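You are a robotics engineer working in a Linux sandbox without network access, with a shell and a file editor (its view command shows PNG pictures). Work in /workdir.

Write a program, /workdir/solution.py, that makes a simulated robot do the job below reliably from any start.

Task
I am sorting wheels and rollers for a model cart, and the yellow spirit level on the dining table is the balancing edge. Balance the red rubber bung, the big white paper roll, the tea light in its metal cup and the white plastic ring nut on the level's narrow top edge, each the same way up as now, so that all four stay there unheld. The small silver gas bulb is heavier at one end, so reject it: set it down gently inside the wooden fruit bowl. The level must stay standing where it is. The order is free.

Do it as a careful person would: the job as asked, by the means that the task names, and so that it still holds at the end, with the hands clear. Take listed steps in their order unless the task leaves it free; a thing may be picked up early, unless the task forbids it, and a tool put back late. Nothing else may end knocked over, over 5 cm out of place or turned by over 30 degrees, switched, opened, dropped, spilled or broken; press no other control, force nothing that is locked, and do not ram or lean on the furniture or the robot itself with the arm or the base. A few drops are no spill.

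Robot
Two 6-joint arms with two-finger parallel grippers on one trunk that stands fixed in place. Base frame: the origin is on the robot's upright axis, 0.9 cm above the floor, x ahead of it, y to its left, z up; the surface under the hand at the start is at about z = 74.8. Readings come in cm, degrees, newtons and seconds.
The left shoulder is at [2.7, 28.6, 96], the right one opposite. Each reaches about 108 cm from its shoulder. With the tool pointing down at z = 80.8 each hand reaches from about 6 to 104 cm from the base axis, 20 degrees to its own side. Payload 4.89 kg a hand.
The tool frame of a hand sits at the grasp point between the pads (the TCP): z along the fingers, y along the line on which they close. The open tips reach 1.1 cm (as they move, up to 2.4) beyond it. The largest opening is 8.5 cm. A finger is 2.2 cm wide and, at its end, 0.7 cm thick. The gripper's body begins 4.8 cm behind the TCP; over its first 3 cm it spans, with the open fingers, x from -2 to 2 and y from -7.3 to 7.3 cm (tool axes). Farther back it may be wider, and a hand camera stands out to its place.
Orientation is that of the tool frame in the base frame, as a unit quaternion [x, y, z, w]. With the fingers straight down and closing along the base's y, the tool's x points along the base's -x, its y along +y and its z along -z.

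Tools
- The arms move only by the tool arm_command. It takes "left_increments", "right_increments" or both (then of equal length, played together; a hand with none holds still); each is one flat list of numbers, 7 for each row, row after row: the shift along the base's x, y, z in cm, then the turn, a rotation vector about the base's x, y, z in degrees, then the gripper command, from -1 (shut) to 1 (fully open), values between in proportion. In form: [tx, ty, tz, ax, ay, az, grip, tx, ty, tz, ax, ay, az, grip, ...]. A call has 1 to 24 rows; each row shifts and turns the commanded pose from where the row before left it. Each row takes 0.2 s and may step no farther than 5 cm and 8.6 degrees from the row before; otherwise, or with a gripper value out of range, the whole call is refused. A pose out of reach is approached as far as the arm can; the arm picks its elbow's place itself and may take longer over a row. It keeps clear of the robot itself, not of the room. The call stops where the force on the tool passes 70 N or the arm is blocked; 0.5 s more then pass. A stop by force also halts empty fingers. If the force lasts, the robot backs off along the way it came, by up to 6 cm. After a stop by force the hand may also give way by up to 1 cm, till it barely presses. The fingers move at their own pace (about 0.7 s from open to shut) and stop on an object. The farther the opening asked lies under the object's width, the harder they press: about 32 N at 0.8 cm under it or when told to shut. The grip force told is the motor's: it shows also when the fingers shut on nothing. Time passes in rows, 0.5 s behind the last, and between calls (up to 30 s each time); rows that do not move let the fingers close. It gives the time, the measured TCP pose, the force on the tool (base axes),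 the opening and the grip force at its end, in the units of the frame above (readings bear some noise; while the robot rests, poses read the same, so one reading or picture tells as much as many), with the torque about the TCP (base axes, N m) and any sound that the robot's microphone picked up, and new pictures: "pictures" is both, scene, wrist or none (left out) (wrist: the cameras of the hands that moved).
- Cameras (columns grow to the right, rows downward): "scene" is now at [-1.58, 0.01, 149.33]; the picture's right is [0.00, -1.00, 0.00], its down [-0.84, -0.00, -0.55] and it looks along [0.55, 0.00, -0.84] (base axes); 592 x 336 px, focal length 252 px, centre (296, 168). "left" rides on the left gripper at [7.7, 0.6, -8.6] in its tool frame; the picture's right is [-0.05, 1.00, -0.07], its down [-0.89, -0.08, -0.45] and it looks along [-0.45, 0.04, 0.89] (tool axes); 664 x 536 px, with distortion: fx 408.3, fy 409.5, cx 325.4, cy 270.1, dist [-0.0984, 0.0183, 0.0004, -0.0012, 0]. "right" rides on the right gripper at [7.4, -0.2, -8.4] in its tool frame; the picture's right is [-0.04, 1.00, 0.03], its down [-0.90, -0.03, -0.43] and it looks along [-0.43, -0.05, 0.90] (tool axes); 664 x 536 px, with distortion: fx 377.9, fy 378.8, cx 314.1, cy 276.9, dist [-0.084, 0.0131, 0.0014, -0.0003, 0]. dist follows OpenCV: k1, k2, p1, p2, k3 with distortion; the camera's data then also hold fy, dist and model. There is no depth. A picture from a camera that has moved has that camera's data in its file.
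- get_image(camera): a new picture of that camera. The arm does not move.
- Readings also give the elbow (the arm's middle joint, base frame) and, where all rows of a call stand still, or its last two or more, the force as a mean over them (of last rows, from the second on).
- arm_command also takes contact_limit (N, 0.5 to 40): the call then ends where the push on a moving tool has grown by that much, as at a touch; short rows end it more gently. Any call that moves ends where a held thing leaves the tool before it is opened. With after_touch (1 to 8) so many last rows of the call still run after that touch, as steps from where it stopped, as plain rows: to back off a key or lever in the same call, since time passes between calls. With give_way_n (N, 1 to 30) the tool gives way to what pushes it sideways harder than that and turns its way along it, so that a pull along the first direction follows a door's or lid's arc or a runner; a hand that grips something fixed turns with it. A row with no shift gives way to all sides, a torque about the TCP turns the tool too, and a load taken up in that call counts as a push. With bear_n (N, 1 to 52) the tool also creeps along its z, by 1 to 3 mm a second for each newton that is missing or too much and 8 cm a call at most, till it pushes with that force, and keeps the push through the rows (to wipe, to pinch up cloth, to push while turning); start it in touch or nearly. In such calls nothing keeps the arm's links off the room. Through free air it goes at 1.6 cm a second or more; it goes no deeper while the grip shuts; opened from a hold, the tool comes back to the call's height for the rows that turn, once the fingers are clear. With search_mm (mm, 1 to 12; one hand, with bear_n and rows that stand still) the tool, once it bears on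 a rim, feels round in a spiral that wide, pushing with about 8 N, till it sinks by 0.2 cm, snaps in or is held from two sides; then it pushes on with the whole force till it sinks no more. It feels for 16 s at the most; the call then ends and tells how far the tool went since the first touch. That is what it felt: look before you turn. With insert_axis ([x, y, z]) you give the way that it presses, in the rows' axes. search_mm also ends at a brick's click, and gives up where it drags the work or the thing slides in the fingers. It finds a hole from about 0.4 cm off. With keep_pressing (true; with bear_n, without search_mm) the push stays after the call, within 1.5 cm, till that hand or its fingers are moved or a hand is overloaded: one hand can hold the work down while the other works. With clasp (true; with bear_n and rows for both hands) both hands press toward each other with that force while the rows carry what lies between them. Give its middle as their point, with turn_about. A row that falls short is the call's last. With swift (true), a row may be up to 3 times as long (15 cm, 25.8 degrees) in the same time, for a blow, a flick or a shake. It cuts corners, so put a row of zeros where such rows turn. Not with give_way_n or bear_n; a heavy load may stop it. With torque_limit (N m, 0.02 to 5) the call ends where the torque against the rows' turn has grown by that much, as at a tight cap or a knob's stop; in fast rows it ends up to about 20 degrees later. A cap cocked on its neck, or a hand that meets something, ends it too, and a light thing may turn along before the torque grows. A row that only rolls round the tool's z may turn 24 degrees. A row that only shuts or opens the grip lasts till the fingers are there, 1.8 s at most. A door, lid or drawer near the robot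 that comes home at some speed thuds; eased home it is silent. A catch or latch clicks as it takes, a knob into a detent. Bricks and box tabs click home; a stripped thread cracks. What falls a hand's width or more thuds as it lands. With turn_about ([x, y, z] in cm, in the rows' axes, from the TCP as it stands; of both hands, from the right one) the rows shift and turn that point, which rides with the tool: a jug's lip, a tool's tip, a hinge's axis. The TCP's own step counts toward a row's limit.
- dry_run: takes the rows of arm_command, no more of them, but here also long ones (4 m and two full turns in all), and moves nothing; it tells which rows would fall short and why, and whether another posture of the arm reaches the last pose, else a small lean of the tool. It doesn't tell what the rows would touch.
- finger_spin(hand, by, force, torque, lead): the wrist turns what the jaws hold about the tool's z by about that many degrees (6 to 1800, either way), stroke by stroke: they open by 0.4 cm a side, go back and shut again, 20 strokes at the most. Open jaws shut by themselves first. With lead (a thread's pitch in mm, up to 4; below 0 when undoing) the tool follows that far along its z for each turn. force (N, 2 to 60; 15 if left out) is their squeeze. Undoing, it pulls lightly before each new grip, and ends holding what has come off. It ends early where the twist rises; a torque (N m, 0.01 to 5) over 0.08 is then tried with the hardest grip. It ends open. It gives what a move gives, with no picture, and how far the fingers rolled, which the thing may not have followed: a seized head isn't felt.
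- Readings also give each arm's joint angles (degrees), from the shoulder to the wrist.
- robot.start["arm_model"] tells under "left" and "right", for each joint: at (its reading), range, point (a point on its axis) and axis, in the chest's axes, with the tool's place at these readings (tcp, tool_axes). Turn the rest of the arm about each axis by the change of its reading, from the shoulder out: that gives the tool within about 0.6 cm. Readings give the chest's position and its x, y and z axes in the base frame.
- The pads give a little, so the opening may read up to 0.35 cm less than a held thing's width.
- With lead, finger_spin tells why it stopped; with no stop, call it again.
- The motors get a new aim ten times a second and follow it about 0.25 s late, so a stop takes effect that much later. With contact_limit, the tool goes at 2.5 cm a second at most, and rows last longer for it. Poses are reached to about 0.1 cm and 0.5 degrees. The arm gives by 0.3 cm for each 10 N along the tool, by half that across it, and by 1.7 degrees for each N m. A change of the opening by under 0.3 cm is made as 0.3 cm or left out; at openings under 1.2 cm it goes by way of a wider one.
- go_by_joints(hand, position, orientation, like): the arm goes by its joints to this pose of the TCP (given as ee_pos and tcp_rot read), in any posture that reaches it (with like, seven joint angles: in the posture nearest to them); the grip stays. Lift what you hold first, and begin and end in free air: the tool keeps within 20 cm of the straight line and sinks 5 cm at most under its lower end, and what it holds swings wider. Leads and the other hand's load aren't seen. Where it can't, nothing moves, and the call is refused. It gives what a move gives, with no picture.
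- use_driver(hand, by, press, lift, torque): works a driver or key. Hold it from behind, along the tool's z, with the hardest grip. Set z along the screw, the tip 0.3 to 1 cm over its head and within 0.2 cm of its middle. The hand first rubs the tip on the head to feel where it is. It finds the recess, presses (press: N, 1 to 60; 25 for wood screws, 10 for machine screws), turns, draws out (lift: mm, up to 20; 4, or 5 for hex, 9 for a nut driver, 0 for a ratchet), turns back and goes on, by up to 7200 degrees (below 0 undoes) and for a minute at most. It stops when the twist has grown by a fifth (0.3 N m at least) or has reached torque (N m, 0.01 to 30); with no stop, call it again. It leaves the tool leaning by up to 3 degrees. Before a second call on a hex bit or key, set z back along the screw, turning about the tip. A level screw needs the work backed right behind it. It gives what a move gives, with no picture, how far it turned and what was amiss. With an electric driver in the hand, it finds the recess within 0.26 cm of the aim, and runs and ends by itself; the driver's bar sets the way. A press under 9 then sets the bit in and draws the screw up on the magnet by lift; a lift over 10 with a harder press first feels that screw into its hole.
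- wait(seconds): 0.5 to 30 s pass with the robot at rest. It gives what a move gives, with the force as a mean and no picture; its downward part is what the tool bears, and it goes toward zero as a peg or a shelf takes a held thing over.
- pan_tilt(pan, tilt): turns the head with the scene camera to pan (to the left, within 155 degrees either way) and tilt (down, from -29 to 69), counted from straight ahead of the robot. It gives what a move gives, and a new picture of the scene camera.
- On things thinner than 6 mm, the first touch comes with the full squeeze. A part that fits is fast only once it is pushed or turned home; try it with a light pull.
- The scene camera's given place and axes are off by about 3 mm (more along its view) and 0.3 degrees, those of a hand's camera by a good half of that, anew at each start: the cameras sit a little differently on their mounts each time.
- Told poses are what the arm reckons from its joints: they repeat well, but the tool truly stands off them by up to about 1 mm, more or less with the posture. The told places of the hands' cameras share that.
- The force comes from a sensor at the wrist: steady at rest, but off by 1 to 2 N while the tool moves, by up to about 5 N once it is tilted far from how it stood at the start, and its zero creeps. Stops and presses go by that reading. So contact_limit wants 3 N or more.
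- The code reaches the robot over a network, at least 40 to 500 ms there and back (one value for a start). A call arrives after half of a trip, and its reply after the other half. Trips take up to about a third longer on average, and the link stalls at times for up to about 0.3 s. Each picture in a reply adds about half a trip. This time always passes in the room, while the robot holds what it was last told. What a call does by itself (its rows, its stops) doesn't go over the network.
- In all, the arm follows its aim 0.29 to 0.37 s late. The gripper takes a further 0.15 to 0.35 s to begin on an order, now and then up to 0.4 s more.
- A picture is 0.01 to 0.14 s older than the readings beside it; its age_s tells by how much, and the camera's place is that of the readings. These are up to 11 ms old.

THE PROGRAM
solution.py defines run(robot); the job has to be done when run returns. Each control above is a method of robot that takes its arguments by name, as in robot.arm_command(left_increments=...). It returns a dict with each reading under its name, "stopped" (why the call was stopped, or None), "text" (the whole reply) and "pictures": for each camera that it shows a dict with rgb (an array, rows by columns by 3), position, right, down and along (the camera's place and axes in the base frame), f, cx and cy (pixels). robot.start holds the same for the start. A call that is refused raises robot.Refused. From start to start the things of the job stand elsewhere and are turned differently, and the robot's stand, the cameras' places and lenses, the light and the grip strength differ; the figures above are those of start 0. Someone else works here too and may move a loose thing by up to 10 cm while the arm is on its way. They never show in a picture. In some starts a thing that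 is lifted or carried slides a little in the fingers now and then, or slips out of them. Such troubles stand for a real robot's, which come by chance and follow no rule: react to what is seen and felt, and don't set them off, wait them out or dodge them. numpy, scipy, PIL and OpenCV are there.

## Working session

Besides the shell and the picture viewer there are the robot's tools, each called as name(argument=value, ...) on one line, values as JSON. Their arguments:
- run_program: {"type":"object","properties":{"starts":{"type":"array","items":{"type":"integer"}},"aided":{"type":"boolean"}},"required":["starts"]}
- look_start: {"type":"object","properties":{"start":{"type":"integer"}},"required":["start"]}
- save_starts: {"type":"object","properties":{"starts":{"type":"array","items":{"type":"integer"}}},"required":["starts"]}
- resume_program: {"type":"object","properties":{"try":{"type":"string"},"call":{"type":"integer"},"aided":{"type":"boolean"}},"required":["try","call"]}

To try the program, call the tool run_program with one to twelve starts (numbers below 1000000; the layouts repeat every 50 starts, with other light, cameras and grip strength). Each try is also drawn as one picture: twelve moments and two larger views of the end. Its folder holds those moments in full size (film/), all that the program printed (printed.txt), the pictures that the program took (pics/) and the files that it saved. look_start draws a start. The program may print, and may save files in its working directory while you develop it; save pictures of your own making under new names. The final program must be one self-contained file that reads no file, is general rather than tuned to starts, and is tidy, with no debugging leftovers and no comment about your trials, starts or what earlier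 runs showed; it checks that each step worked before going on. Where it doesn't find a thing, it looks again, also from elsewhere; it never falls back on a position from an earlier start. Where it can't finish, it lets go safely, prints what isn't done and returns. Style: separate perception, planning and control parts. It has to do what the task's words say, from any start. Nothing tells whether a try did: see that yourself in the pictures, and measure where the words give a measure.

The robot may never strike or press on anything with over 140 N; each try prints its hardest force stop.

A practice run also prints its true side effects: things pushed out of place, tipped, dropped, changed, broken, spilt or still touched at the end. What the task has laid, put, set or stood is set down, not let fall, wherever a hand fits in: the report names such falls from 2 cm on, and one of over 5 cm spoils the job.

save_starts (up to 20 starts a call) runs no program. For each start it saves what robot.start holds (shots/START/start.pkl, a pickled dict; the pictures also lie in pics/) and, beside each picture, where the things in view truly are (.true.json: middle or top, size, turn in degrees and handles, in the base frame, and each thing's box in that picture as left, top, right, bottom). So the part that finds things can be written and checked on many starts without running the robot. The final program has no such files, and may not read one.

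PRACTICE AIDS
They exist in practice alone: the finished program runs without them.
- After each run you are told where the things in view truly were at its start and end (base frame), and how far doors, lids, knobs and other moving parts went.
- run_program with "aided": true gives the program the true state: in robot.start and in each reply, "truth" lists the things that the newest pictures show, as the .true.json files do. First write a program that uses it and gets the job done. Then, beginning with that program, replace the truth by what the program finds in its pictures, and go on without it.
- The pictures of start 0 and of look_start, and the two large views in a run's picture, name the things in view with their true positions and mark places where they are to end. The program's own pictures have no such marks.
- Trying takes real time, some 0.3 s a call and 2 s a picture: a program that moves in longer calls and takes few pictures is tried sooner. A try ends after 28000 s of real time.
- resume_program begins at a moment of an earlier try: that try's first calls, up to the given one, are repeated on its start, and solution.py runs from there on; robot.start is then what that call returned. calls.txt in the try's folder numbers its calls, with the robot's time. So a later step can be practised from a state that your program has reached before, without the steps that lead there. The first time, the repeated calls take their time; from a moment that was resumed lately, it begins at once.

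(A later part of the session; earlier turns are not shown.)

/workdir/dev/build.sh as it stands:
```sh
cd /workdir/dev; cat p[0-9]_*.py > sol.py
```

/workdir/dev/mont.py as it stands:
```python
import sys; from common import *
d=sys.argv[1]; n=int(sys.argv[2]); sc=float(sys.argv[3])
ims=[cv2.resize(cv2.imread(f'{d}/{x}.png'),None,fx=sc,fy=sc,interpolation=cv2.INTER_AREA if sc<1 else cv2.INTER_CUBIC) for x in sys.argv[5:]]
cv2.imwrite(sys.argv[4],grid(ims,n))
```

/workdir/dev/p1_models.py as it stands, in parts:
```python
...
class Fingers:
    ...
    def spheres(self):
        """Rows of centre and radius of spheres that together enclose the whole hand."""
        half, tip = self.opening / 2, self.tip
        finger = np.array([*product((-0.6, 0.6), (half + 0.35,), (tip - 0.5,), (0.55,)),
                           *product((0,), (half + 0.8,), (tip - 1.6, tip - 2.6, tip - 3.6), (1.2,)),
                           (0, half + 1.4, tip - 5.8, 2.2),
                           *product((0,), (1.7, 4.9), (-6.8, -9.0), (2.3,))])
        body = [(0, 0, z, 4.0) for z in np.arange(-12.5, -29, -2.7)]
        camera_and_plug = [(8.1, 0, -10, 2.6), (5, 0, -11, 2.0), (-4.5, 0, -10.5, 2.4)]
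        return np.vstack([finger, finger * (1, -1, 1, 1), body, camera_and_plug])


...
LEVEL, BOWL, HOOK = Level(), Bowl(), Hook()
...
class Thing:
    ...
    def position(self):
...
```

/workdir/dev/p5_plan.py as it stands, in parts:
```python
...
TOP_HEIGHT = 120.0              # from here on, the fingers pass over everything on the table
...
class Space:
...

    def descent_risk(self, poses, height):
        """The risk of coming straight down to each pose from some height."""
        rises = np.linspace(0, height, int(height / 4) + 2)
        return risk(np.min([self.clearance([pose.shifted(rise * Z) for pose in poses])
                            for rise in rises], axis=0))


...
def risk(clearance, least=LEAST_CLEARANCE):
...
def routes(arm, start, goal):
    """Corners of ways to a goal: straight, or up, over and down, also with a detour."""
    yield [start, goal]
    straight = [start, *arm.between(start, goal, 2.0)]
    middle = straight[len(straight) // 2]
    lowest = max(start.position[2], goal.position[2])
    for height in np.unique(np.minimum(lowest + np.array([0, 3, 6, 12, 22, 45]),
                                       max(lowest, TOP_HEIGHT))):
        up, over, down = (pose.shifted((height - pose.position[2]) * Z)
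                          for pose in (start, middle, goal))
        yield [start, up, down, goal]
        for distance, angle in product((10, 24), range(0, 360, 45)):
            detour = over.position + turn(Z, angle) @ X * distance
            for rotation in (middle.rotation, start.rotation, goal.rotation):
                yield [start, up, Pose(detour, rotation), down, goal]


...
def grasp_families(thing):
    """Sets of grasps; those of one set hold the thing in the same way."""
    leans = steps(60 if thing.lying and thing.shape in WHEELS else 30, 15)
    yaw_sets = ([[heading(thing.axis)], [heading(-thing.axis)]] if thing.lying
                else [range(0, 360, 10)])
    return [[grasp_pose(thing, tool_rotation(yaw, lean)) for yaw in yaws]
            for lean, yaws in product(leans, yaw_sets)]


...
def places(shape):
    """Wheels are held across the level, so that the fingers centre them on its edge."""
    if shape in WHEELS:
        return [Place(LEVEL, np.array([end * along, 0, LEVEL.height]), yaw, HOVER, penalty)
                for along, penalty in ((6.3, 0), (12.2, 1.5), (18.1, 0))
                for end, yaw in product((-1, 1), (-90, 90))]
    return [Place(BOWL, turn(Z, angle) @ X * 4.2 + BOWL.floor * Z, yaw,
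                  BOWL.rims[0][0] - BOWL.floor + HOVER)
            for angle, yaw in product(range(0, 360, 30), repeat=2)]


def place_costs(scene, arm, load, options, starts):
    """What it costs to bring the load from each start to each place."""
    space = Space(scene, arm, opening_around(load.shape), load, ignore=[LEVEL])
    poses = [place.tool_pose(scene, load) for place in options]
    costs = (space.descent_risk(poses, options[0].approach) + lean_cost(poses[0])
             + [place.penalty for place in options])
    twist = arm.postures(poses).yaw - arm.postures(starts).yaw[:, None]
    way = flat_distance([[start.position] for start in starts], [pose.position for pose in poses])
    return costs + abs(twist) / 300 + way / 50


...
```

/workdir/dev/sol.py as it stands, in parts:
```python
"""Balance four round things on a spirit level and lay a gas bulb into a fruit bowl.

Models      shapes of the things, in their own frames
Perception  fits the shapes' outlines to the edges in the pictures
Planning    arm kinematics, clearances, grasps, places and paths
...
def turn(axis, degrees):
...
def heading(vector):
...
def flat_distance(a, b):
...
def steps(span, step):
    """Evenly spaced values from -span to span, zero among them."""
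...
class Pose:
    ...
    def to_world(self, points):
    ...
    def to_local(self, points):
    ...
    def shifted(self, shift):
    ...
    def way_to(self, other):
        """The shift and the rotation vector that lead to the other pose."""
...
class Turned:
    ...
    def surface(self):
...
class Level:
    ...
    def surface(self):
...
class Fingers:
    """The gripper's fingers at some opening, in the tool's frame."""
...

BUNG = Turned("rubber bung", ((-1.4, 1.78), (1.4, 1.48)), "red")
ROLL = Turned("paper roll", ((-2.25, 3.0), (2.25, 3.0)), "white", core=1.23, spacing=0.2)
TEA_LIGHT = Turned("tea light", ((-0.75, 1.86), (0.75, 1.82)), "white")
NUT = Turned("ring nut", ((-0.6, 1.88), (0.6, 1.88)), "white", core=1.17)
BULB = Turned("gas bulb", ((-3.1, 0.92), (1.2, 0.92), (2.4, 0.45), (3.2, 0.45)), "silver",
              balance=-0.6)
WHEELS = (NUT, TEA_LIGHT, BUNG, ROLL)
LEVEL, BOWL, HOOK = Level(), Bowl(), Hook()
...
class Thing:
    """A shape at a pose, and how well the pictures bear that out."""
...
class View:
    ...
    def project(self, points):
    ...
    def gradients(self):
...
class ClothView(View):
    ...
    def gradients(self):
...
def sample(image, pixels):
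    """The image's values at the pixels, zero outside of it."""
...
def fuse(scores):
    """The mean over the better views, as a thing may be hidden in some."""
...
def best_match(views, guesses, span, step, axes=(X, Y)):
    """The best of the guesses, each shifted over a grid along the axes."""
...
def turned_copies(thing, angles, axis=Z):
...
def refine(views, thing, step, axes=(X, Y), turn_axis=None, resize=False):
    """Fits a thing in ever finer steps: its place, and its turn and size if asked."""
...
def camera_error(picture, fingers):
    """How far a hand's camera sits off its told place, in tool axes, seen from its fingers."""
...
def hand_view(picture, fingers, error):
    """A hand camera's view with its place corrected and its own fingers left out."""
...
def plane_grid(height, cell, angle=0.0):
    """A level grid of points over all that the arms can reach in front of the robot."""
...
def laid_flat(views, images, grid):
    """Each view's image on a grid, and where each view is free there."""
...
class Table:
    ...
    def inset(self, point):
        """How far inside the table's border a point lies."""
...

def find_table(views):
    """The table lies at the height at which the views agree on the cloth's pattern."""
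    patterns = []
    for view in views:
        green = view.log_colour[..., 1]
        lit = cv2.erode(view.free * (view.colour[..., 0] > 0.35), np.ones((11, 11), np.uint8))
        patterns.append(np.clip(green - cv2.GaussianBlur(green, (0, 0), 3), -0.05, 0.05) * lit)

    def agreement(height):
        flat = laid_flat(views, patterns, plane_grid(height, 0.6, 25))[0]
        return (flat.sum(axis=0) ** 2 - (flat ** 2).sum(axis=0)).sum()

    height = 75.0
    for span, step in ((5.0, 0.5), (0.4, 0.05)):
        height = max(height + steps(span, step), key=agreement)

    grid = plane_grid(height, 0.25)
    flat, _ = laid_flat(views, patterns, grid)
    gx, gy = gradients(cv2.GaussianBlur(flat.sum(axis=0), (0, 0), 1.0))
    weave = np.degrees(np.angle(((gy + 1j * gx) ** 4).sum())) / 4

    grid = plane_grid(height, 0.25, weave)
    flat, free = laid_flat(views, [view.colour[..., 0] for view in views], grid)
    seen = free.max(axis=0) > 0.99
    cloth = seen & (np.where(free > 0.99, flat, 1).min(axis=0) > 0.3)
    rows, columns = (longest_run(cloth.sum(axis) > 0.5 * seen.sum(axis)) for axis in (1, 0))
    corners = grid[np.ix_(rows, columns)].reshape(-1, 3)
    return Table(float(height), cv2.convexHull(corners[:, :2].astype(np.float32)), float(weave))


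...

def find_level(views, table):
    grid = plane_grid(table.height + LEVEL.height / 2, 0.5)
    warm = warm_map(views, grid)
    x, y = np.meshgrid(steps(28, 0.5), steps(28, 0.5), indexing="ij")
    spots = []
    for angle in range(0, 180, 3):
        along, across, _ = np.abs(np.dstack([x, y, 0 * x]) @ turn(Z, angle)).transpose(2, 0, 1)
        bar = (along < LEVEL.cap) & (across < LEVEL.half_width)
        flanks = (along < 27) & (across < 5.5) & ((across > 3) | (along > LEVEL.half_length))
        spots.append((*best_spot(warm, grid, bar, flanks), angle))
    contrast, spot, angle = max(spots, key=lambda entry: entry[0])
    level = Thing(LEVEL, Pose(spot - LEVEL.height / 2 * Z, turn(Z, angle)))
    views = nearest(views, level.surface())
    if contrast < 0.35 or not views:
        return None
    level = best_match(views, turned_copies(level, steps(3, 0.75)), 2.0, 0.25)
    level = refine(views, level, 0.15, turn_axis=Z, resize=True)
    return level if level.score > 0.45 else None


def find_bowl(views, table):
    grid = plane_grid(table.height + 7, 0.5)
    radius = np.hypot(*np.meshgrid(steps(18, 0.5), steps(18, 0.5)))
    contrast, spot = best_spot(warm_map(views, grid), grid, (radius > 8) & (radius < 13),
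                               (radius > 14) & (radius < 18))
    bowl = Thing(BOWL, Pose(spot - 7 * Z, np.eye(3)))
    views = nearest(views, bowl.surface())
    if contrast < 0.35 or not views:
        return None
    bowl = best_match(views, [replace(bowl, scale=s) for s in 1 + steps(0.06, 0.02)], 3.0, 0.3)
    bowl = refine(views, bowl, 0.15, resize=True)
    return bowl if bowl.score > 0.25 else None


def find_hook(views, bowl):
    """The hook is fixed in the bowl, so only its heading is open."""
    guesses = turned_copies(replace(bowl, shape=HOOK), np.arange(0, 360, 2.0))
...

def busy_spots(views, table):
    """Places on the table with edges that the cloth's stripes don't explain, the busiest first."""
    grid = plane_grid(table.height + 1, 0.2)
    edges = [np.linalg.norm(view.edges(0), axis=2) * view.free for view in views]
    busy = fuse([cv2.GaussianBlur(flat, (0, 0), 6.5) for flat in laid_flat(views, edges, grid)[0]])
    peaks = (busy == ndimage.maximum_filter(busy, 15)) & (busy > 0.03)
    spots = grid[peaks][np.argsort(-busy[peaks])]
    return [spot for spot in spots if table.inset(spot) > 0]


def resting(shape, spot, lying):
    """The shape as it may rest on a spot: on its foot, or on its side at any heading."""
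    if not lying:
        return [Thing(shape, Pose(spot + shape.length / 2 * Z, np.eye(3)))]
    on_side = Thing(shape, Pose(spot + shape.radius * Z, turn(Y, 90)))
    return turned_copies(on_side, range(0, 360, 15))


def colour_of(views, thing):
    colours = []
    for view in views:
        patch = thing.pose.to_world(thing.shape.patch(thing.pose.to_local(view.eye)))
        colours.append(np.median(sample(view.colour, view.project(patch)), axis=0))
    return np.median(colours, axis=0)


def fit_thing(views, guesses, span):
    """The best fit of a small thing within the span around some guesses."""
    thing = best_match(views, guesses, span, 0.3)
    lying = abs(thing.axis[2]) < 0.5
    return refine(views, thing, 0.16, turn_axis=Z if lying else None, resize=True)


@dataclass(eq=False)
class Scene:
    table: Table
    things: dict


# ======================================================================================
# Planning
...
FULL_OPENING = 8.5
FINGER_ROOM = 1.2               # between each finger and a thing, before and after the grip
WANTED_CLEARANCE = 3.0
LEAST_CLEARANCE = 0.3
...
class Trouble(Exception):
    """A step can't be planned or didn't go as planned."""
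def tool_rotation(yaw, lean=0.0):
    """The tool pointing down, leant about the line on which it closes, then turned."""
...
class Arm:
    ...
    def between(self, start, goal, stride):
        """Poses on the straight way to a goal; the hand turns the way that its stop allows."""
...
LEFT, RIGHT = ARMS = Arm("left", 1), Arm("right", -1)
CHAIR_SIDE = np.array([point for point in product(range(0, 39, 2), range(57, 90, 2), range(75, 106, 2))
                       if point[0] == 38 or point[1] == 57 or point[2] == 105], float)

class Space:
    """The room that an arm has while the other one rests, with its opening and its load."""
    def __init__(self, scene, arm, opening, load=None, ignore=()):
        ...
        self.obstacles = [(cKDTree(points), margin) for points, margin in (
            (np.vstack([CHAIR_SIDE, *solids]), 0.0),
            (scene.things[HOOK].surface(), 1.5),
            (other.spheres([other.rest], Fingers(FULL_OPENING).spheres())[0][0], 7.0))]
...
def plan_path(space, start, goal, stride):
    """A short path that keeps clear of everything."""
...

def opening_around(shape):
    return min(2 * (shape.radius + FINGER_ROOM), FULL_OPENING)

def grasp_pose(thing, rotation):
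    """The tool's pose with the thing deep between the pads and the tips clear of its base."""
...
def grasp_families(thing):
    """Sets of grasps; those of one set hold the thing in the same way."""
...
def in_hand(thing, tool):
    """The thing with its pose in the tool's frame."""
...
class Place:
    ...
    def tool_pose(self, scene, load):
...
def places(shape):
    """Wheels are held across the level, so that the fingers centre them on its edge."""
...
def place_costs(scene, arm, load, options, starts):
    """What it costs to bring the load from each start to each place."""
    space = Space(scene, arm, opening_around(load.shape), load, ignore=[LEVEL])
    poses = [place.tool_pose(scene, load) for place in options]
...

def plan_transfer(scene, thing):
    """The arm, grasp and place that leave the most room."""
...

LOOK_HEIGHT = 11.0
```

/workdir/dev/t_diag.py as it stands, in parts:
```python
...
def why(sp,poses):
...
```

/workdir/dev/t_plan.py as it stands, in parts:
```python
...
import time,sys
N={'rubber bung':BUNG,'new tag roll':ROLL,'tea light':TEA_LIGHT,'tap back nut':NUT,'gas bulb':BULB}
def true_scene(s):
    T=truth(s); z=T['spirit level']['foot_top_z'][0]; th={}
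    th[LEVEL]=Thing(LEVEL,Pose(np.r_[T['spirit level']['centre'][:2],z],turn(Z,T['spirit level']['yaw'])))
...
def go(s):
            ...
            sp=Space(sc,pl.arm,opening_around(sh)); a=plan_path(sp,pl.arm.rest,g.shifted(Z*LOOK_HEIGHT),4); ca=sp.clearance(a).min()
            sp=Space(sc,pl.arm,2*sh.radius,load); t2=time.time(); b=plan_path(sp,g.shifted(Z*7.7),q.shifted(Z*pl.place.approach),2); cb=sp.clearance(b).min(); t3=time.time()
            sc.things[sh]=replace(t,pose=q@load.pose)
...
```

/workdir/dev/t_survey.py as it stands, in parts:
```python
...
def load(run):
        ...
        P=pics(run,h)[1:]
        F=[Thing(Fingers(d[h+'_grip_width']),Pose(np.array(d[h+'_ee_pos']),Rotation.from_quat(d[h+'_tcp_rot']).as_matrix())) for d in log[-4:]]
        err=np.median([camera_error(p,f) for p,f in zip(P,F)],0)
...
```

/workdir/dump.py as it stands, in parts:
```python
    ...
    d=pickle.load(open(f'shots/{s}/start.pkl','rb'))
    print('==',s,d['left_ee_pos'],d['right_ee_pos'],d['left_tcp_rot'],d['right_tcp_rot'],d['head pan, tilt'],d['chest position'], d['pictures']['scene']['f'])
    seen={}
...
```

```bash
cd /workdir/dev; python - <<'E'
s=open('p1_models.py').read()
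s=s.replace('''                           (0, half + 1.4, tip - 5.8, 2.2),
                           *product((0,), (1.7, 4.9), (-6.8, -9.0), (2.3,))])''','''                           (0, half + 1.2, tip - 5.8, 2.2), (0, 4.9 + half / 5, half / 2 - 7, 1.7),
                           (0, 1.7, -6.5, 2.3), (0, 3.3, -9.0, 2.3)])''')
open('p1_models.py','w').write(s)
s=open('p5_plan.py').read()
s=s.replace('''    def descent_risk(self, poses, height):
        """The risk of coming straight down to each pose from some height."""
        rises = np.linspace(0, height, int(height / 4) + 2)
        return risk(np.min([self.clearance([pose.shifted(rise * Z) for pose in poses])
                            for rise in rises], axis=0))
''','''    def descent_risk(self, poses, height, slant=0):
        """The risk of coming down to each pose from some height."""
        risks = np.zeros(len(poses))
        for rise in np.linspace(0, height, int(height / 4) + 2):
            left = np.flatnonzero(risks < np.inf)
            if len(left):
                clearance = self.clearance([raised(poses[i], rise, slant) for i in left])
                risks[left] = np.maximum(risks[left], risk(clearance))
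        return risks


def raised(pose, rise, slant=0):
    """A pose higher up; with slant 1 the hand backs off the way that it leans."""
    return pose.shifted(rise * (Z - slant * pose.rotation[:, 2] * (1, 1, 0)))
''')
s=s.replace('''    for height in np.unique(np.minimum(lowest + np.array([0, 3, 6, 12, 22, 45]),
                                       max(lowest, TOP_HEIGHT))):
        up, over, down = (pose.shifted((height - pose.position[2]) * Z)
                          for pose in (start, middle, goal))
''','''    heights = np.minimum(lowest + np.array([0, 3, 6, 10, 15, 25, 45]), max(lowest, TOP_HEIGHT))
    for height, slant in product(np.unique(heights), (0, 1)):
        up, over, down = (raised(pose, height - pose.position[2], slant)
                          for pose in (start, middle, goal))
''')
s=s.replace('''X * 4.2 + BOWL''','''X * radius + BOWL''').replace("for angle, yaw in product(range(0, 360, 30), repeat=2)]","for radius, angle, yaw in product((2.2, 4.0), range(0, 360, 30), range(0, 360, 20))]")
s=s.replace("options[0].approach)","options[0].approach, 1)")
s=s.replace("else 30, 15)","else 30, 10)")
open('p5_plan.py','w').write(s)
s=open('t_plan.py').read()
s=s.replace("q.shifted(Z*pl.place.approach)","raised(q,pl.place.approach,1)")
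open('t_plan.py','w').write(s)
E
sh build.sh; time python t_plan.py | tail -n +3| cut -d'|' -f2 | cat -n | paste - - ; cat chair.py
```

```text
     1	 bulb l c6.1 l-10 9.7 2.0 h13 t4/0 	     2	 bulb l c5.8 l-10 13.9 2.5 h13 t2/0 
     3	 bulb l c6.1 l-10 11.1 1.2 h13 t3/0 	     4	 bulb l c7.3 l10 7.9 0.7 h13 t2/0 
     5	 bulb l c6.0 l-10 13.2 2.1 h13 t3/0 	     6	 bulb l c6.4 l-10 12.8 2.5 h13 t3/0 
     7	 bulb l c6.4 l-10 8.6 2.5 h13 t3/0 	     8	 bulb l c7.3 l-10 2.1 1.3 h13 t4/0 
     9	 bulb l c6.5 l-10 8.7 1.6 h13 t4/0 	    10	 bulb l c6.1 l-10 8.7 1.9 h13 t2/0 
    11	 bulb r c6.3 l-10 7.4 1.5 h13 t3/0 	    12	 bulb l c5.8 l-10 4.5 2.1 h13 t3/0 
    13	 bulb l c8.5 l30 13.2 0.6 h13 t1/0 	    14	 bulb r c7.1 l-20 6.5 1.7 h13 t3/0 
    15	 bulb l c6.2 l-10 13.1 1.4 h13 t3/0 	    16	 bulb l c6.0 l-10 14.4 1.2 h13 t3/0 
    17	 bulb l c5.9 l-10 13.6 1.6 h13 t2/0 	    18	 bulb l c9.3 l30 8.4 0.5 h13 t2/0 
    19	 bulb r c8.7 l-20 5.5 2.5 h13 t2/0 	    20	 bulb l c6.4 l-10 9.9 1.2 h13 t3/0 
    21	 bulb r c7.3 l10 3.8 0.6 h13 t3/0 	    22	 bulb l c6.2 l-10 10.2 1.4 h13 t2/0 
    23	 bulb l c6.2 l-10 5.3 1.3 h13 t3/1 	    24	 bulb l c6.0 l-10 12.9 1.4 h13 t3/0 
    25	 bulb l c6.4 l-10 9.8 1.9 h13 t3/0 	    26	 bulb r c5.8 l-10 10.1 2.2 h13 t3/0 
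    27	 gas bulb !!! no arm has room to take it to its place 	    28	 bulb r c8.2 l-20 7.1 2.0 h13 t2/0 
    29	 bulb l c6.5 l-10 7.7 2.4 h13 t2/0 	    30	 bulb l c6.1 l-10 13.0 2.5 h13 t3/1 
    31	 bulb l c8.5 l-20 7.0 0.7 h13 t3/0 	    32	 bulb r c10.5 l-20 4.4 0.7 h13 t4/0 
    33	 bulb l c6.0 l-10 14.3 2.5 h13 t3/0 	    34	 bulb l c6.1 l-10 13.9 1.3 h13 t4/0 
    35	 bulb r c7.4 l10 5.0 0.5 h13 t3/0 	    36	 bulb l c6.2 l-10 13.4 1.5 h13 t4/0 
    37	 bulb r c6.0 l-10 9.2 1.1 h13 t3/0 	    38	 bulb l c6.3 l-10 5.8 1.4 h13 t4/0 
from common import *
ims=[]
for s in [0,2,8,9,12,17,18,19]:
    for p in(pics(f'004_start{s}','scene')[2],pics(f'004_start{s}','left')[1]):
        ims.append(plane(p,[0,0,100],[0,-1,0],[-1,0,0],(-100,-20),(-60,0),.25,10))
cv2.imwrite('/tmp/a.png',grid(ims,4))
cv2.imwrite('/tmp/b.png',grid([cv2.resize(p['rgb'][:,:,::-1],None,fx=.7,fy=.7,interpolation=cv2.INTER_AREA) for c in('left','right') for p in pics('004_start5',c)[1:]],4))
real	0m58.804s
user	1m53.205s
sys	0m0.333s
```

```bash
cd /workdir/dev; cat > t_diag2.py <<'E'
from t_diag import *
for s in map(int,sys.argv[1:]):
    sc=true_scene(s); t=sc.things[BULB]; print(s,'bulb',t.position,round(heading(t.axis)),'bowl',sc.things[BOWL].position,round(heading(sc.things[HOOK].pose.rotation[:,0])))
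    for arm in ARMS:
        sp=Space(sc,arm,opening_around(BULB),ignore=[BULB]); G=[f[0] for f in grasp_families(t)]
        cl=np.min([sp.clearance([g.shifted(Z*h) for g in G]) for h in (0,4,8,11)],0); print('  ',arm.name,cl.round(1))
        for g in G[::2]:
            load=in_hand(t,g); sp=Space(sc,arm,3.0,load); P=[p.tool_pose(sc,load) for p in places(BULB)]
            cl=np.min([sp.clearance([raised(g,h,1) for g in P]) for h in (0,4,8,11.6)],0); b=P[cl.argmax()]
            if cl.max()>-1.5: print('      place',round(np.degrees(np.arcsin(g.rotation[2,0]))),cl.max().round(1),sc.things[HOOK].pose.to_local(b.position).round(1),why(sp,[raised(b,h,1) for h in (0,4,8,11.6)]))
E
python t_diag2.py 0 26; python chair.py; python mont.py ../runs/003_start14/pics 2 1 /tmp/b.png 008_left 009_left 010_left 012_left
```

```text
0 bulb [67.7  9.3 75.7] 95 bowl [77.8 35.5 74.8] -78
   left [2.6 1.8 3.3 3.2 4.1 4.1 4.1 4.1 4.1 4.1 4.  3.3 3.7 2.6]
      place -30 -0.2 [-0.8 -3.8  4. ] (['solid -0.2 @0 [5.0, 0.0, -11.0, 2.0]', 'hook 0.4 @0 [-2.4, -0.5, 3.7, 0.0]'], np.float64(21.3))
      place -20 0.7 [-1.1 -5.2  4.1] (['solid 0.7 @0 [0.0, 5.2, -6.2, 1.7]', 'hook 1.1 @0 [-3.4, -0.0, 3.8, 0.0]'], np.float64(24.4))
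      place -10 0.8 [-1.  -4.8  4. ] (['solid 0.8 @0 [8.1, 0.0, -10.0, 2.6]', 'hook 1.0 @0 [-3.8, -0.3, 2.3, 0.0]'], np.float64(24.2))
      place 10 0.4 [-0.7 -3.7  4. ] (['solid 1.5 @0 [-4.5, 0.0, -10.5, 2.4]', 'hook 0.4 @0 [2.4, 0.7, 3.0, 0.0]'], np.float64(3.3))
      place 20 0.2 [-0.7 -4.   4.1] (['solid 0.2 @0 [0.0, -5.2, -6.2, 1.7]', 'hook 0.6 @0 [0.0, 2.3, 0.8, 1.2]'], np.float64(12.7))
      place 30 0.8 [-3.4 -1.6  4. ] (['solid 0.8 @0 [-4.5, 0.0, -10.5, 2.4]', 'hook 0.9 @3 [8.1, 0.0, -10.0, 2.6]'], np.float64(8.5))
   right [2.6 1.8 3.3 3.2 4.1 4.1 4.1 4.1 4.1 4.1 4.  3.3 1.8 2.6]
      place -30 -0.5 [ 0.3 -3.7  4. ] (['solid -0.5 @0 [5.0, 0.0, -11.0, 2.0]', 'hook -0.3 @0 [0.0, -2.3, 0.8, 1.2]'], np.float64(0.1))
      place -20 -0.9 [ 3.6 -3.8  4.1] (['solid 0.0 @0 [0.0, -5.2, -6.2, 1.7]', 'hook -0.9 @0 [-2.5, -0.3, 3.4, 0.0]'], np.float64(-0.9))
      place 30 -0.8 [ 1.3 -4.3  4. ] (['solid -0.8 @0 [-4.5, 0.0, -10.5, 2.4]', 'hook -0.5 @0 [2.0, 0.9, 3.7, 0.0]'], np.float64(-0.1))
26 bulb [40.8 18.4 76. ] 169 bowl [49.3 52.4 75.1] -121
   left [-0.9 -0.8 -0.8  2.4 -0.7  4.1 -0.6  4.1 -0.5  4.1 -0.5  4.  -0.8  3.7]
      place -30 -1.5 [-5.7 -0.1  4. ] (['solid -1.2 @0 link8', 'hook -1.5 @0 link3'], np.float64(1.4))
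      place 20 -1.4 [ 2.2 -3.5  4.1] (['solid -1.2 @0 link7', 'hook -1.4 @3 [0.0, 5.2, -6.2, 1.7]'], np.float64(-0.2))
      place 30 -1.4 [-0.6 -2.1  4. ] (['solid -1.1 @0 link7', 'hook -1.4 @3 [0.0, 5.2, -6.2, 1.7]'], np.float64(-1.0))
   right [3.7 1.5 4.  2.7 4.1 3.9 4.1 4.1 3.9 4.1 2.7 4.  1.5 3.7]
      place -30 -0.9 [3.2 4.6 4. ] (['solid -0.9 @0 [0.0, -5.2, -6.2, 1.7]', 'hook -0.4 @0 [0.0, 5.2, -6.2, 1.7]'], np.float64(0.5))
      place 30 -1.2 [2.3 3.8 4. ] (['solid -0.9 @0 [-4.5, 0.0, -10.5, 2.4]', 'hook -1.2 @0 [0.0, -5.2, -6.2, 1.7]'], np.float64(-0.4))
```

View /tmp/b.png

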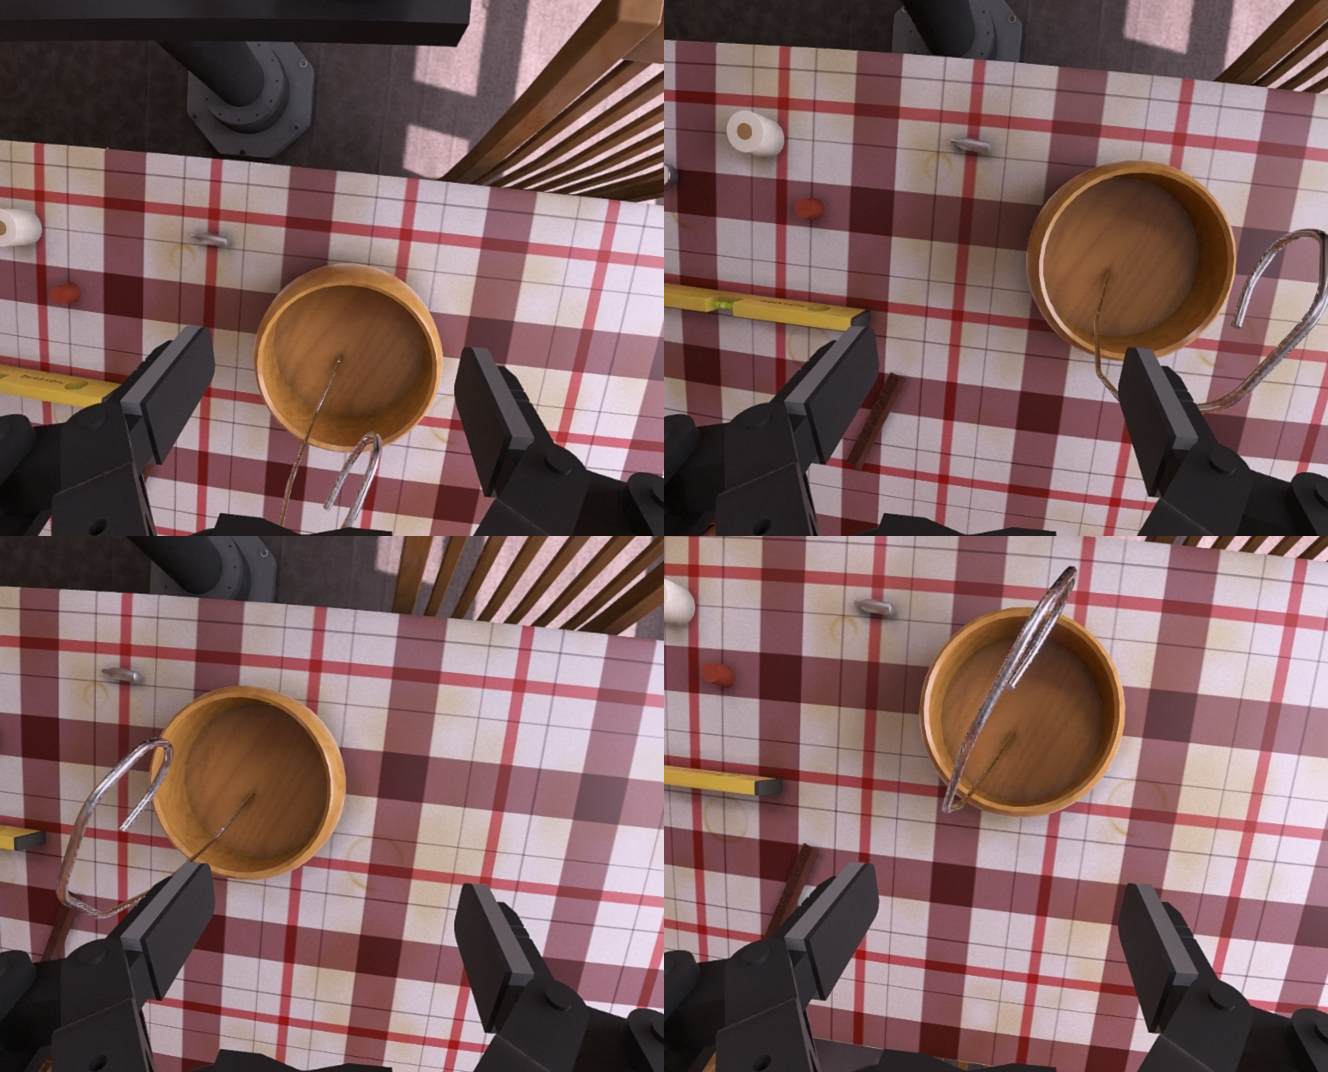

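View /tmp/a.png

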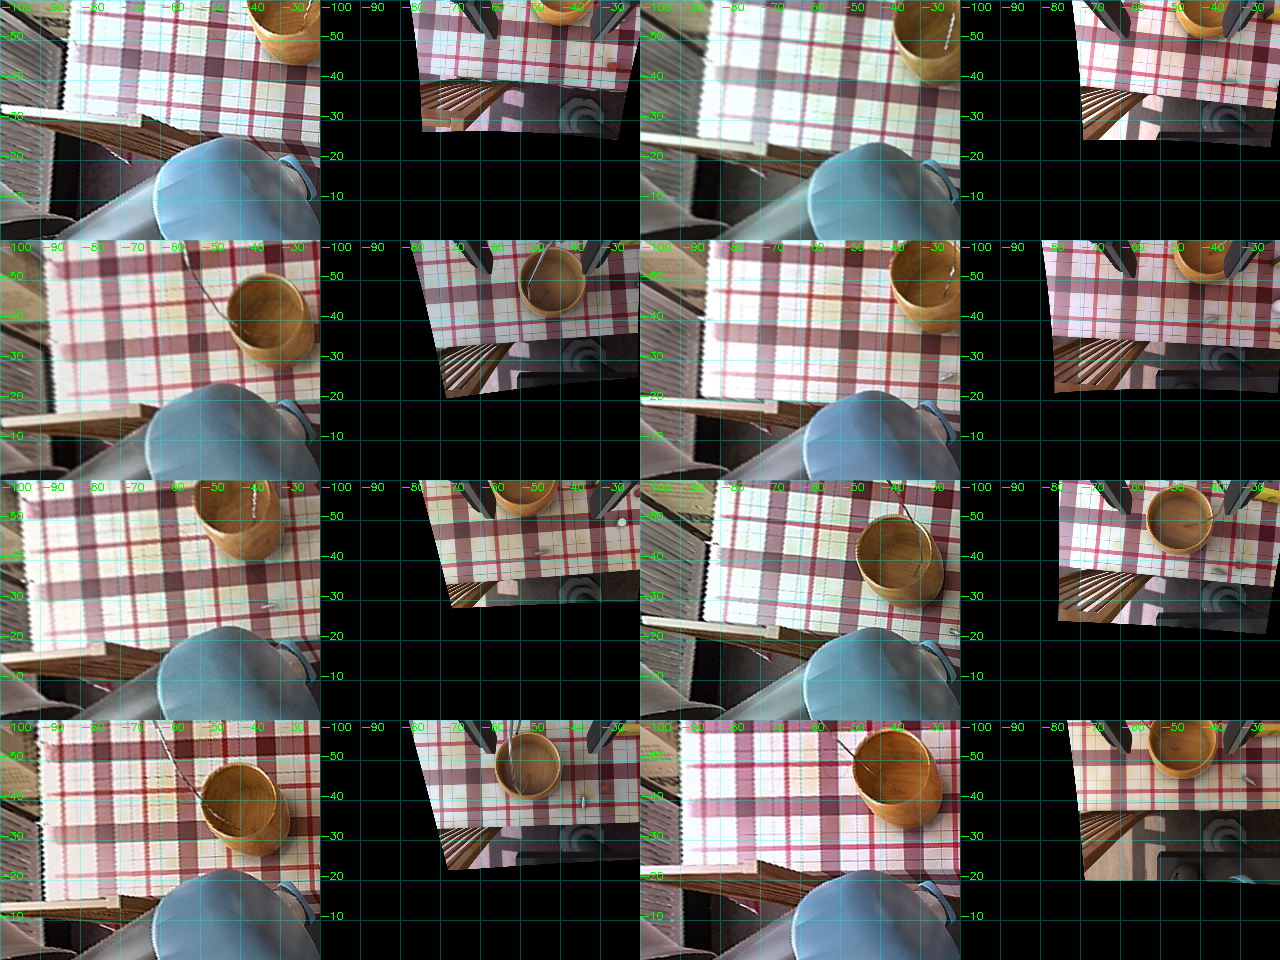

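```bash
cd /workdir/dev; python - <<'E'
s=open('p5_plan.py').read()
a=s.index('CHAIR_SIDE = '); b=s.index('class Space')
s=s[:a]+'''

def chair_side(table):
    """Points that fence off the table's side left of the robot, where chairs stand."""
    points = np.array(list(product(range(0, 50, 2), range(57, 80, 2), [table.height])))
    points = points[[table.inset(point) < 0 for point in points]]
    return np.vstack([points + rise * Z for rise in range(0, 31, 3)])


'''+s[b:]
s=s.replace("np.vstack([CHAIR_SIDE, *solids])","np.vstack([chair_side(scene.table), *solids])").replace("surface(), 1.5)","surface(), 1.0)")
s=s.replace("\n\nLOOK_HEIGHT = 11.0\n","\n")
s=s.replace('''FINGER_ROOM = 1.2               # between each finger and a thing, before and after the grip
''','''TAKING_ROOM = 1.2               # between each finger and a thing before the grip
LEAVING_ROOM = 0.7              # and after it
LOOK_HEIGHT = 11.0              # of the hand over its grasp at the first close look
''')
s=s.replace('''def opening_around(shape):
    return min(2 * (shape.radius + FINGER_ROOM), FULL_OPENING)''','''def opening_around(shape, room=TAKING_ROOM):
    return min(2 * (shape.radius + room), FULL_OPENING)''')
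s=s.replace("opening_around(load.shape), load","opening_around(load.shape, LEAVING_ROOM), load")
open('p5_plan.py','w').write(s)

s=open('p3_find.py').read()
a=s.index('def busy_spots'); 
s=s[:a]+'''def busy_spots(views, table):
    """Places on the table with edges that the cloth's stripes don't explain, the busiest first."""
    grid = plane_grid(table.height + 1, 0.2, table.weave)
    maps = []
    for view in views:
        (flat,), (free,) = laid_flat([view], [view.log_colour], grid)
        odd = []
        for axis, gradient in enumerate(gradients(flat)):
            strength = np.moveaxis(np.linalg.norm(gradient, axis=2), axis, -1)
            stripe = ndimage.median_filter(strength.ravel(), 75).reshape(strength.shape)
            odd.append(np.moveaxis(np.maximum(strength - 2 * stripe, 0), -1, axis))
        odd = np.minimum(np.hypot(*odd) / 0.06, 1) * cv2.erode(free, np.ones((5, 5), np.uint8))
        maps.append(cv2.GaussianBlur(odd, (0, 0), 6.5))
    busy = fuse(maps)
    peaks = (busy == ndimage.maximum_filter(busy, 15)) & (busy > 0.2)
    spots = grid[peaks][np.argsort(-busy[peaks])] - Z
    return [spot for spot in spots if table.inset(spot) > 0]


def resting(shape, spot, lying):
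    """The shape as it may rest on a spot: on its foot, or on its side at any heading."""
    if not lying:
        return [Thing(shape, Pose(spot + shape.length / 2 * Z, np.eye(3)))]
    on_side = Thing(shape, Pose(spot + shape.radius * Z, turn(Y, 90)))
    return turned_copies(on_side, range(0, 360, 15))


def colour_of(views, thing):
    colours = []
    for view in views:
        patch = thing.pose.to_world(thing.shape.patch(thing.pose.to_local(view.eye)))
        colours.append(np.median(sample(view.colour, view.project(patch)), axis=0))
    return np.median(colours, axis=0)


def fit_thing(views, guesses, span):
    """The best fit of a small thing within the span around some guesses."""
    thing = best_match(views, guesses, span, 0.3)
    return refine(views, thing, 0.16, turn_axis=Z if thing.lying else None)


def track(views, thing, span):
    """A small thing found again near where it was, or None."""
    seen = fit_thing(views, turned_copies(thing, range(0, 360, 10) if thing.lying else [0]), span)
    return seen if seen.score > 0.35 else None


def track_level(views, level):
    """The level's sideways place, made exact from close by, or None if it isn't there."""
    across = [level.pose.rotation[:, 1]]
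    seen = refine(views, best_match(views, [level], 1.0, 0.1, across), 0.12, across, turn_axis=Z)
    return seen


def track_load(view, tool, load):
    """A held thing, which may have slid or swung between the pads, in the tool's frame."""
    axes = tool.rotation.T
    guesses = turned_copies(replace(load, pose=tool @ load.pose), steps(20, 5), axes[1])
    seen = best_match([view], guesses, 1.6, 0.2, axes[::2])
    return in_hand(refine([view], seen, 0.1, axes, turn_axis=axes[1]), tool)


'''
open('p3_find.py','w').write(s)
E
cat > p6_control.py <<'E'
# ======================================================================================
# Control
# ======================================================================================

TOUCH = 4.0                     # newtons
FREE_STRIDE, LOADED_STRIDE = 3.5, 2.0
SURVEY_SPOTS = {LEFT: ((45, 45), (66, 45), (66, 15), (45, 15)),
                RIGHT: ((45, -8), (66, -8), (66, -38), (45, -38))}


class Hand:
    """Moves one arm and tells what it senses."""

    def __init__(self, robot, arm):
        self.robot, self.arm, self.readings = robot, arm, robot.start
        self.opening = FULL_OPENING
        self.load = None
        self.camera_errors = []

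    def reading(self, name):
        return self.readings[f"{self.arm.name}_{name}"]

    @property
    def pose(self):
        return Pose(np.array(self.reading("ee_pos"), float),
                    Rotation.from_quat(self.reading("tcp_rot")).as_matrix())

    @property
    def width(self):
        return float(np.clip(self.reading("grip_width"), 0, FULL_OPENING))

    def follow(self, path, **options):
        """Goes through some poses, a row each; returns why it stopped early, if it did."""
        grip = 2 * self.opening / FULL_OPENING - 1
        for first in range(0, len(path), 24):
            poses = [self.pose, *path[first:first + 24]]
            rows = [np.r_[(*a.way_to(b), grip)] for a, b in zip(poses, poses[1:])]
            increments = {f"{self.arm.name}_increments": np.ravel(rows).tolist()}
            self.readings = self.robot.arm_command(**increments, **options)
            if self.readings["stopped"]:
                return self.readings["stopped"]
        return None

    def line_to(self, goal, stride):
        return self.arm.between(self.pose, goal, stride)

    def move(self, path, **options):
        """Follows a path that has to be free."""
        stopped = self.follow(path, **options)
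        shift, rotation = self.pose.way_to(path[-1])
        if stopped or np.linalg.norm(shift) > 1.0 or np.linalg.norm(rotation) > 5:
            raise Trouble(f"the {self.arm.name} arm stopped short ({stopped or 'out of reach'})")

    def set_opening(self, opening):
        self.opening = opening
        self.follow([self.pose] * 4)

    def look(self, calibrate=False):
        self.follow([self.pose], pictures="wrist")
        picture = self.readings["pictures"][self.arm.name]
        fingers = Thing(Fingers(self.width), self.pose)
        if calibrate:
            self.camera_errors.append(camera_error(picture, fingers))
        return hand_view(picture, fingers, np.median(self.camera_errors, axis=0))


class Job:
    def __init__(self, robot):
        self.hands = {arm: Hand(robot, arm) for arm in ARMS}
        self.scene = None

    def travel(self, hand, goal):
        space = Space(self.scene, hand.arm, max(hand.width, hand.opening), hand.load)
        hand.move(plan_path(space, hand.pose, goal, LOADED_STRIDE if hand.load else FREE_STRIDE))

    def rest(self, hand):
        if np.linalg.norm(hand.pose.position - hand.arm.rest.position) > 1.5:
            self.travel(hand, hand.arm.rest)

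    def free_hand(self, arm):
        """An arm's hand, with the other one out of its way."""
        self.rest(self.hands[RIGHT if arm is LEFT else LEFT])
        return self.hands[arm]

    def survey(self):
        views = []
        for hand in self.hands.values():
            hand.move(hand.line_to(raised(hand.pose, TOP_HEIGHT - hand.pose.position[2]), FREE_STRIDE))
            hand.move(hand.line_to(hand.arm.rest, FREE_STRIDE))
        for arm in (RIGHT, LEFT):
            hand = self.hands[arm]
            for spot in SURVEY_SPOTS[arm]:
                hand.move(hand.line_to(Pose(np.r_[spot, TOP_HEIGHT], tool_rotation(0, 15)), FREE_STRIDE))
                views.append(hand.look(calibrate=True))
            hand.move(hand.line_to(hand.arm.rest, FREE_STRIDE))
        table = find_table(views)
        level, bowl = find_level(views, table), find_bowl(views, table)
        hook_views = []
        for aside in (-7, 7):
            spot = np.r_[bowl.position[:2] + (-3, aside), TOP_HEIGHT + 3]
            hand.move(hand.line_to(Pose(spot, tool_rotation(0, 15)), FREE_STRIDE))
            hook_views.append(hand.look())
        self.scene = Scene(table, {LEVEL: level, BOWL: bowl, HOOK: find_hook(hook_views, bowl)})
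        self.scene.things.update(find_small_things(views, self.scene))

    def reach_around(self, shape):
        """Brings open fingers around a thing, following it if it is moved meanwhile."""
        thing = self.scene.things[shape]
        plan = plan_transfer(self.scene, thing)
        hand = self.free_hand(plan.arm)
        hand.opening = opening_around(shape)
        self.travel(hand, raised(grasp_pose(thing, plan.rotation), LOOK_HEIGHT))
        for rise, stride, options in ((thing.height + 1, 1.5, {}), (0, 0.3, {"contact_limit": TOUCH})):
            seen = track([hand.look()], self.scene.things[shape], 1.8)
            if not seen:
                raise Trouble("it is not where it was")
            self.scene.things[shape] = seen
            rotation = plan.rotation
            if seen.lying:
                rotation = turn(Z, (heading(seen.axis) - heading(thing.axis) + 90) % 180 - 90) @ rotation
            hand.move(hand.line_to(raised(grasp_pose(seen, rotation), rise), stride), **options)
        return hand, plan.place

    def check_load(self, hand):
        view = hand.look()
        if abs(hand.width + 0.3 - 2 * hand.load.shape.radius) > 0.75:
            hand.load = None
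            raise Trouble("it is not in the fingers")
        hand.load = track_load(view, hand.pose, hand.load)
        return view

    def take(self, hand, shape):
        hand.set_opening(2 * shape.radius - 1.2)
        hand.load = in_hand(self.scene.things[shape], hand.pose)
        hand.move(hand.line_to(raised(hand.pose, ROLL.length + 1), 1.0))
        self.check_load(hand)

    def set_down(self, hand, place):
        scene = self.scene
        self.travel(hand, raised(place.tool_pose(scene, hand.load), place.approach, 1))
        for _ in range(3):
            view = self.check_load(hand)
            if place.base is LEVEL:
                scene.things[LEVEL] = track_level([view], scene.things[LEVEL])
            goal = place.tool_pose(scene, hand.load)
            above = raised(goal, place.approach, 1)
            if flat_distance(above.position, hand.pose.position) < 0.3:
                break
            hand.move(hand.line_to(above, 0.5))
        near, below = raised(goal, 0.7, 1), raised(goal, -0.8, 1)
        touched = hand.follow(hand.line_to(near, 0.4) + hand.arm.between(near, below, 0.1),
                              contact_limit=TOUCH)
        print("touch", touched, np.round(hand.pose.position - goal.position, 2), hand.reading("force"))
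        shape = hand.load.shape
        scene.things[shape] = replace(hand.load, pose=goal @ hand.load.pose)
        hand.set_opening(opening_around(shape, LEAVING_ROOM))
        hand.load = None
        hand.move(hand.line_to(raised(hand.pose, max(place.approach, shape.length + 2), 1), 1.0))
        track([hand.look()], scene.things[shape], 1.0)

    def work(self):
        self.survey()
        for shape in (BULB, *WHEELS):
            try:
                hand, place = self.reach_around(shape)
                self.take(hand, shape)
                self.set_down(hand, place)
            except Trouble as trouble:
                print("TROUBLE", shape.name, trouble)
                for hand in self.hands.values():
                    if hand.pose.position[2] < 115:
                        hand.look()
                        hand.load = None
                        hand.set_opening(opening_around(shape))
        for hand in self.hands.values():
            self.rest(hand)


def run(robot):
    Job(robot).work()
E
cat > debug.py <<'E'


# ---------------------------------------------------------------- debug wrapper
import pickle as _pickle, time as _time, traceback as _tb
_NAMES={BUNG:'rubber bung',ROLL:'new tag roll',TEA_LIGHT:'tea light',NUT:'tap back nut',BULB:'gas bulb',LEVEL:'spirit level',BOWL:'fruit bowl',HOOK:'fruit bowl'}
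_T={}; _LOG=[]
class _Proxy:
    def __init__(s,r):
        s._r=r; s.start=r.start; s.Refused=r.Refused; s._keep('start',{},r.start)
    def _keep(s,name,kw,rep):
        d={k:v for k,v in rep.items() if k!='pictures'}
        d['pictures']={c:{k:v for k,v in p.items() if k!='rgb'} for c,p in (rep.get('pictures') or {}).items()}
        d['call']=name; d['kw']=kw; d['stack']=[f.name for f in _tb.extract_stack()[-8:-2]]; _LOG.append(d)
        for t in rep.get('truth') or []:
            if 'centre' in t: _T[t['name']]=t
    def __getattr__(s,name):
        f=getattr(s._r,name)
        def call(**kw):
            rep=f(**kw); s._keep(name,kw,rep); return rep
        return call
def _err(t):
    if t is None: return 'None'
    T=_T.get(_NAMES[t.shape])
    if not T: return '%s at %s sc%.2f'%(t.shape.name,t.position.round(2),t.score)
    c=np.array(T['centre'],float)
    if t.shape in(LEVEL,BOWL,HOOK): c[2]=T['foot_top_z'][0]
    a=''
    if t.shape is BULB: a='a%.0f'%((heading(t.axis)-T['yaw']+270)%360-180)
    if t.shape is HOOK: a='a%.0f'%((heading(t.pose.rotation[:,0])-T['yaw']+180)%360-180)
    if t.shape is LEVEL: a='a%.1f'%((heading(t.pose.rotation[:,0])-T['yaw']+90)%180-90)
    return '%s e%s %s sc%.2f tilt %.0f/%s'%(t.shape.name,(t.position-c).round(2),a,t.score,np.degrees(np.arccos(np.clip(t.axis[2],-1,1))),T['tilt'])
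def _pack(x):
    if isinstance(x,Thing): return ('thing',x.shape.name,x.position,x.pose.rotation,x.scale,x.score)
    if isinstance(x,Pose): return ('pose',x.position,x.rotation)
    if isinstance(x,(int,float,str)): return x
def _wrap(name,show):
    f=globals().get(name)
    if f is None: return
    def g(*a,**k):
        t0=_time.time(); r=f(*a,**k)
        _LOG[-1].setdefault('perc',[]).append((name,[_pack(x) for x in a],_pack(r)))
        print('  [%d] %s: %s (%.1fs)'%(len(_LOG)-1,name,show(r,*a),_time.time()-t0)); return r
    globals()[name]=g
if 'find_small_things' not in globals():
    def find_small_things(views,scene):
        return {sh:Thing(sh,Pose(np.r_[_T[n]['centre'][:2],scene.table.height+(sh.radius if sh is BULB else sh.length/2)],turn(Z,_T[n]['yaw']-90)@turn(Y,90) if sh is BULB else np.eye(3))) for sh,n in list(_NAMES.items())[:5]}
for _n in('find_level','find_bowl','find_hook','track','track_level','track_bowl','track_base','search_near'): _wrap(_n,lambda r,*a:_err(r))
_wrap('find_small_things',lambda r,*a:'\n      '+'\n      '.join(_err(t) for t in r.values()))
_wrap('find_table',lambda r,*a:'%.2f vs %s'%(r.height,_T.get('spirit level',{}).get('foot_top_z')))
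_wrap('track_load',lambda r,v,tool,load:'None' if r is None else 'moved %s '%(r.position-load.position).round(2)+_err(replace(r,pose=tool@r.pose))+' w%.2f'%min(_LOG[-1]['left_grip_width'] if _LOG[-1]['left_ee_pos'][2]<115 else 9,_LOG[-1]['right_grip_width'] if _LOG[-1]['right_ee_pos'][2]<115 else 9))
_wrap('plan_transfer',lambda r,sc,t,*a:'%s %s cost %.1f lean %.0f at %s'%(t.shape.name,r.arm.name,r.cost,np.degrees(np.arcsin(r.rotation[2,0])),r.place.point.round(1)))
_run=run
def run(robot):
    try: _run(_Proxy(robot))
    finally: _pickle.dump(_LOG,open('log.pkl','wb'))
E
cat > build.sh <<'E'
cd /workdir/dev; cat p[0-9]_*.py > sol.py
if [ "$1" = debug ]; then cat sol.py debug.py > ../solution.py; fi
if [ "$1" = final ]; then cp sol.py ../solution.py; fi
E
sh build.sh debug; python t_diag2.py 26 | cut -c1-200; python -c "import sys; sys.path.insert(0,'/workdir'); import solution"
```

```text
26 bulb [40.8 18.4 76. ] 169 bowl [49.3 52.4 75.1] -121Traceback (most recent call last):
  File "/workdir/dev/t_diag2.py", line 5, in <module>
    sp=Space(sc,arm,opening_around(BULB),ignore=[BULB]); G=[f[0] for f in grasp_families(t)]
  File "/workdir/dev/sol.py", line 780, in __init__
    (np.vstack([chair_side(scene.table), *solids]), 0.0),
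                ~~~~~~~~~~^^^^^^^^^^^^^
  File "/workdir/dev/sol.py", line 764, in chair_side
    points = points[[table.inset(point) < 0 for point in points]]
                     ~~~~~~~~~~~^^^^^^^
  File "/workdir/dev/sol.py", line 515, in inset
    return cv2.pointPolygonTest(self.border, (float(point[0]), float(point[1])), True)
           ~~~~~~~~~~~~~~~~~~~~^^^^^^^^^^^^^^^^^^^^^^^^^^^^^^^^^^^^^^^^^^^^^^^^^^^^^^^
cv2.error: OpenCV(4.12.0) /io/opencv/modules/imgproc/src/geometry.cpp:105: error: (-215:Assertion failed) total >= 0 && (depth == CV_32S || depth == CV_32F) in function 'pointPolygonTest'
```

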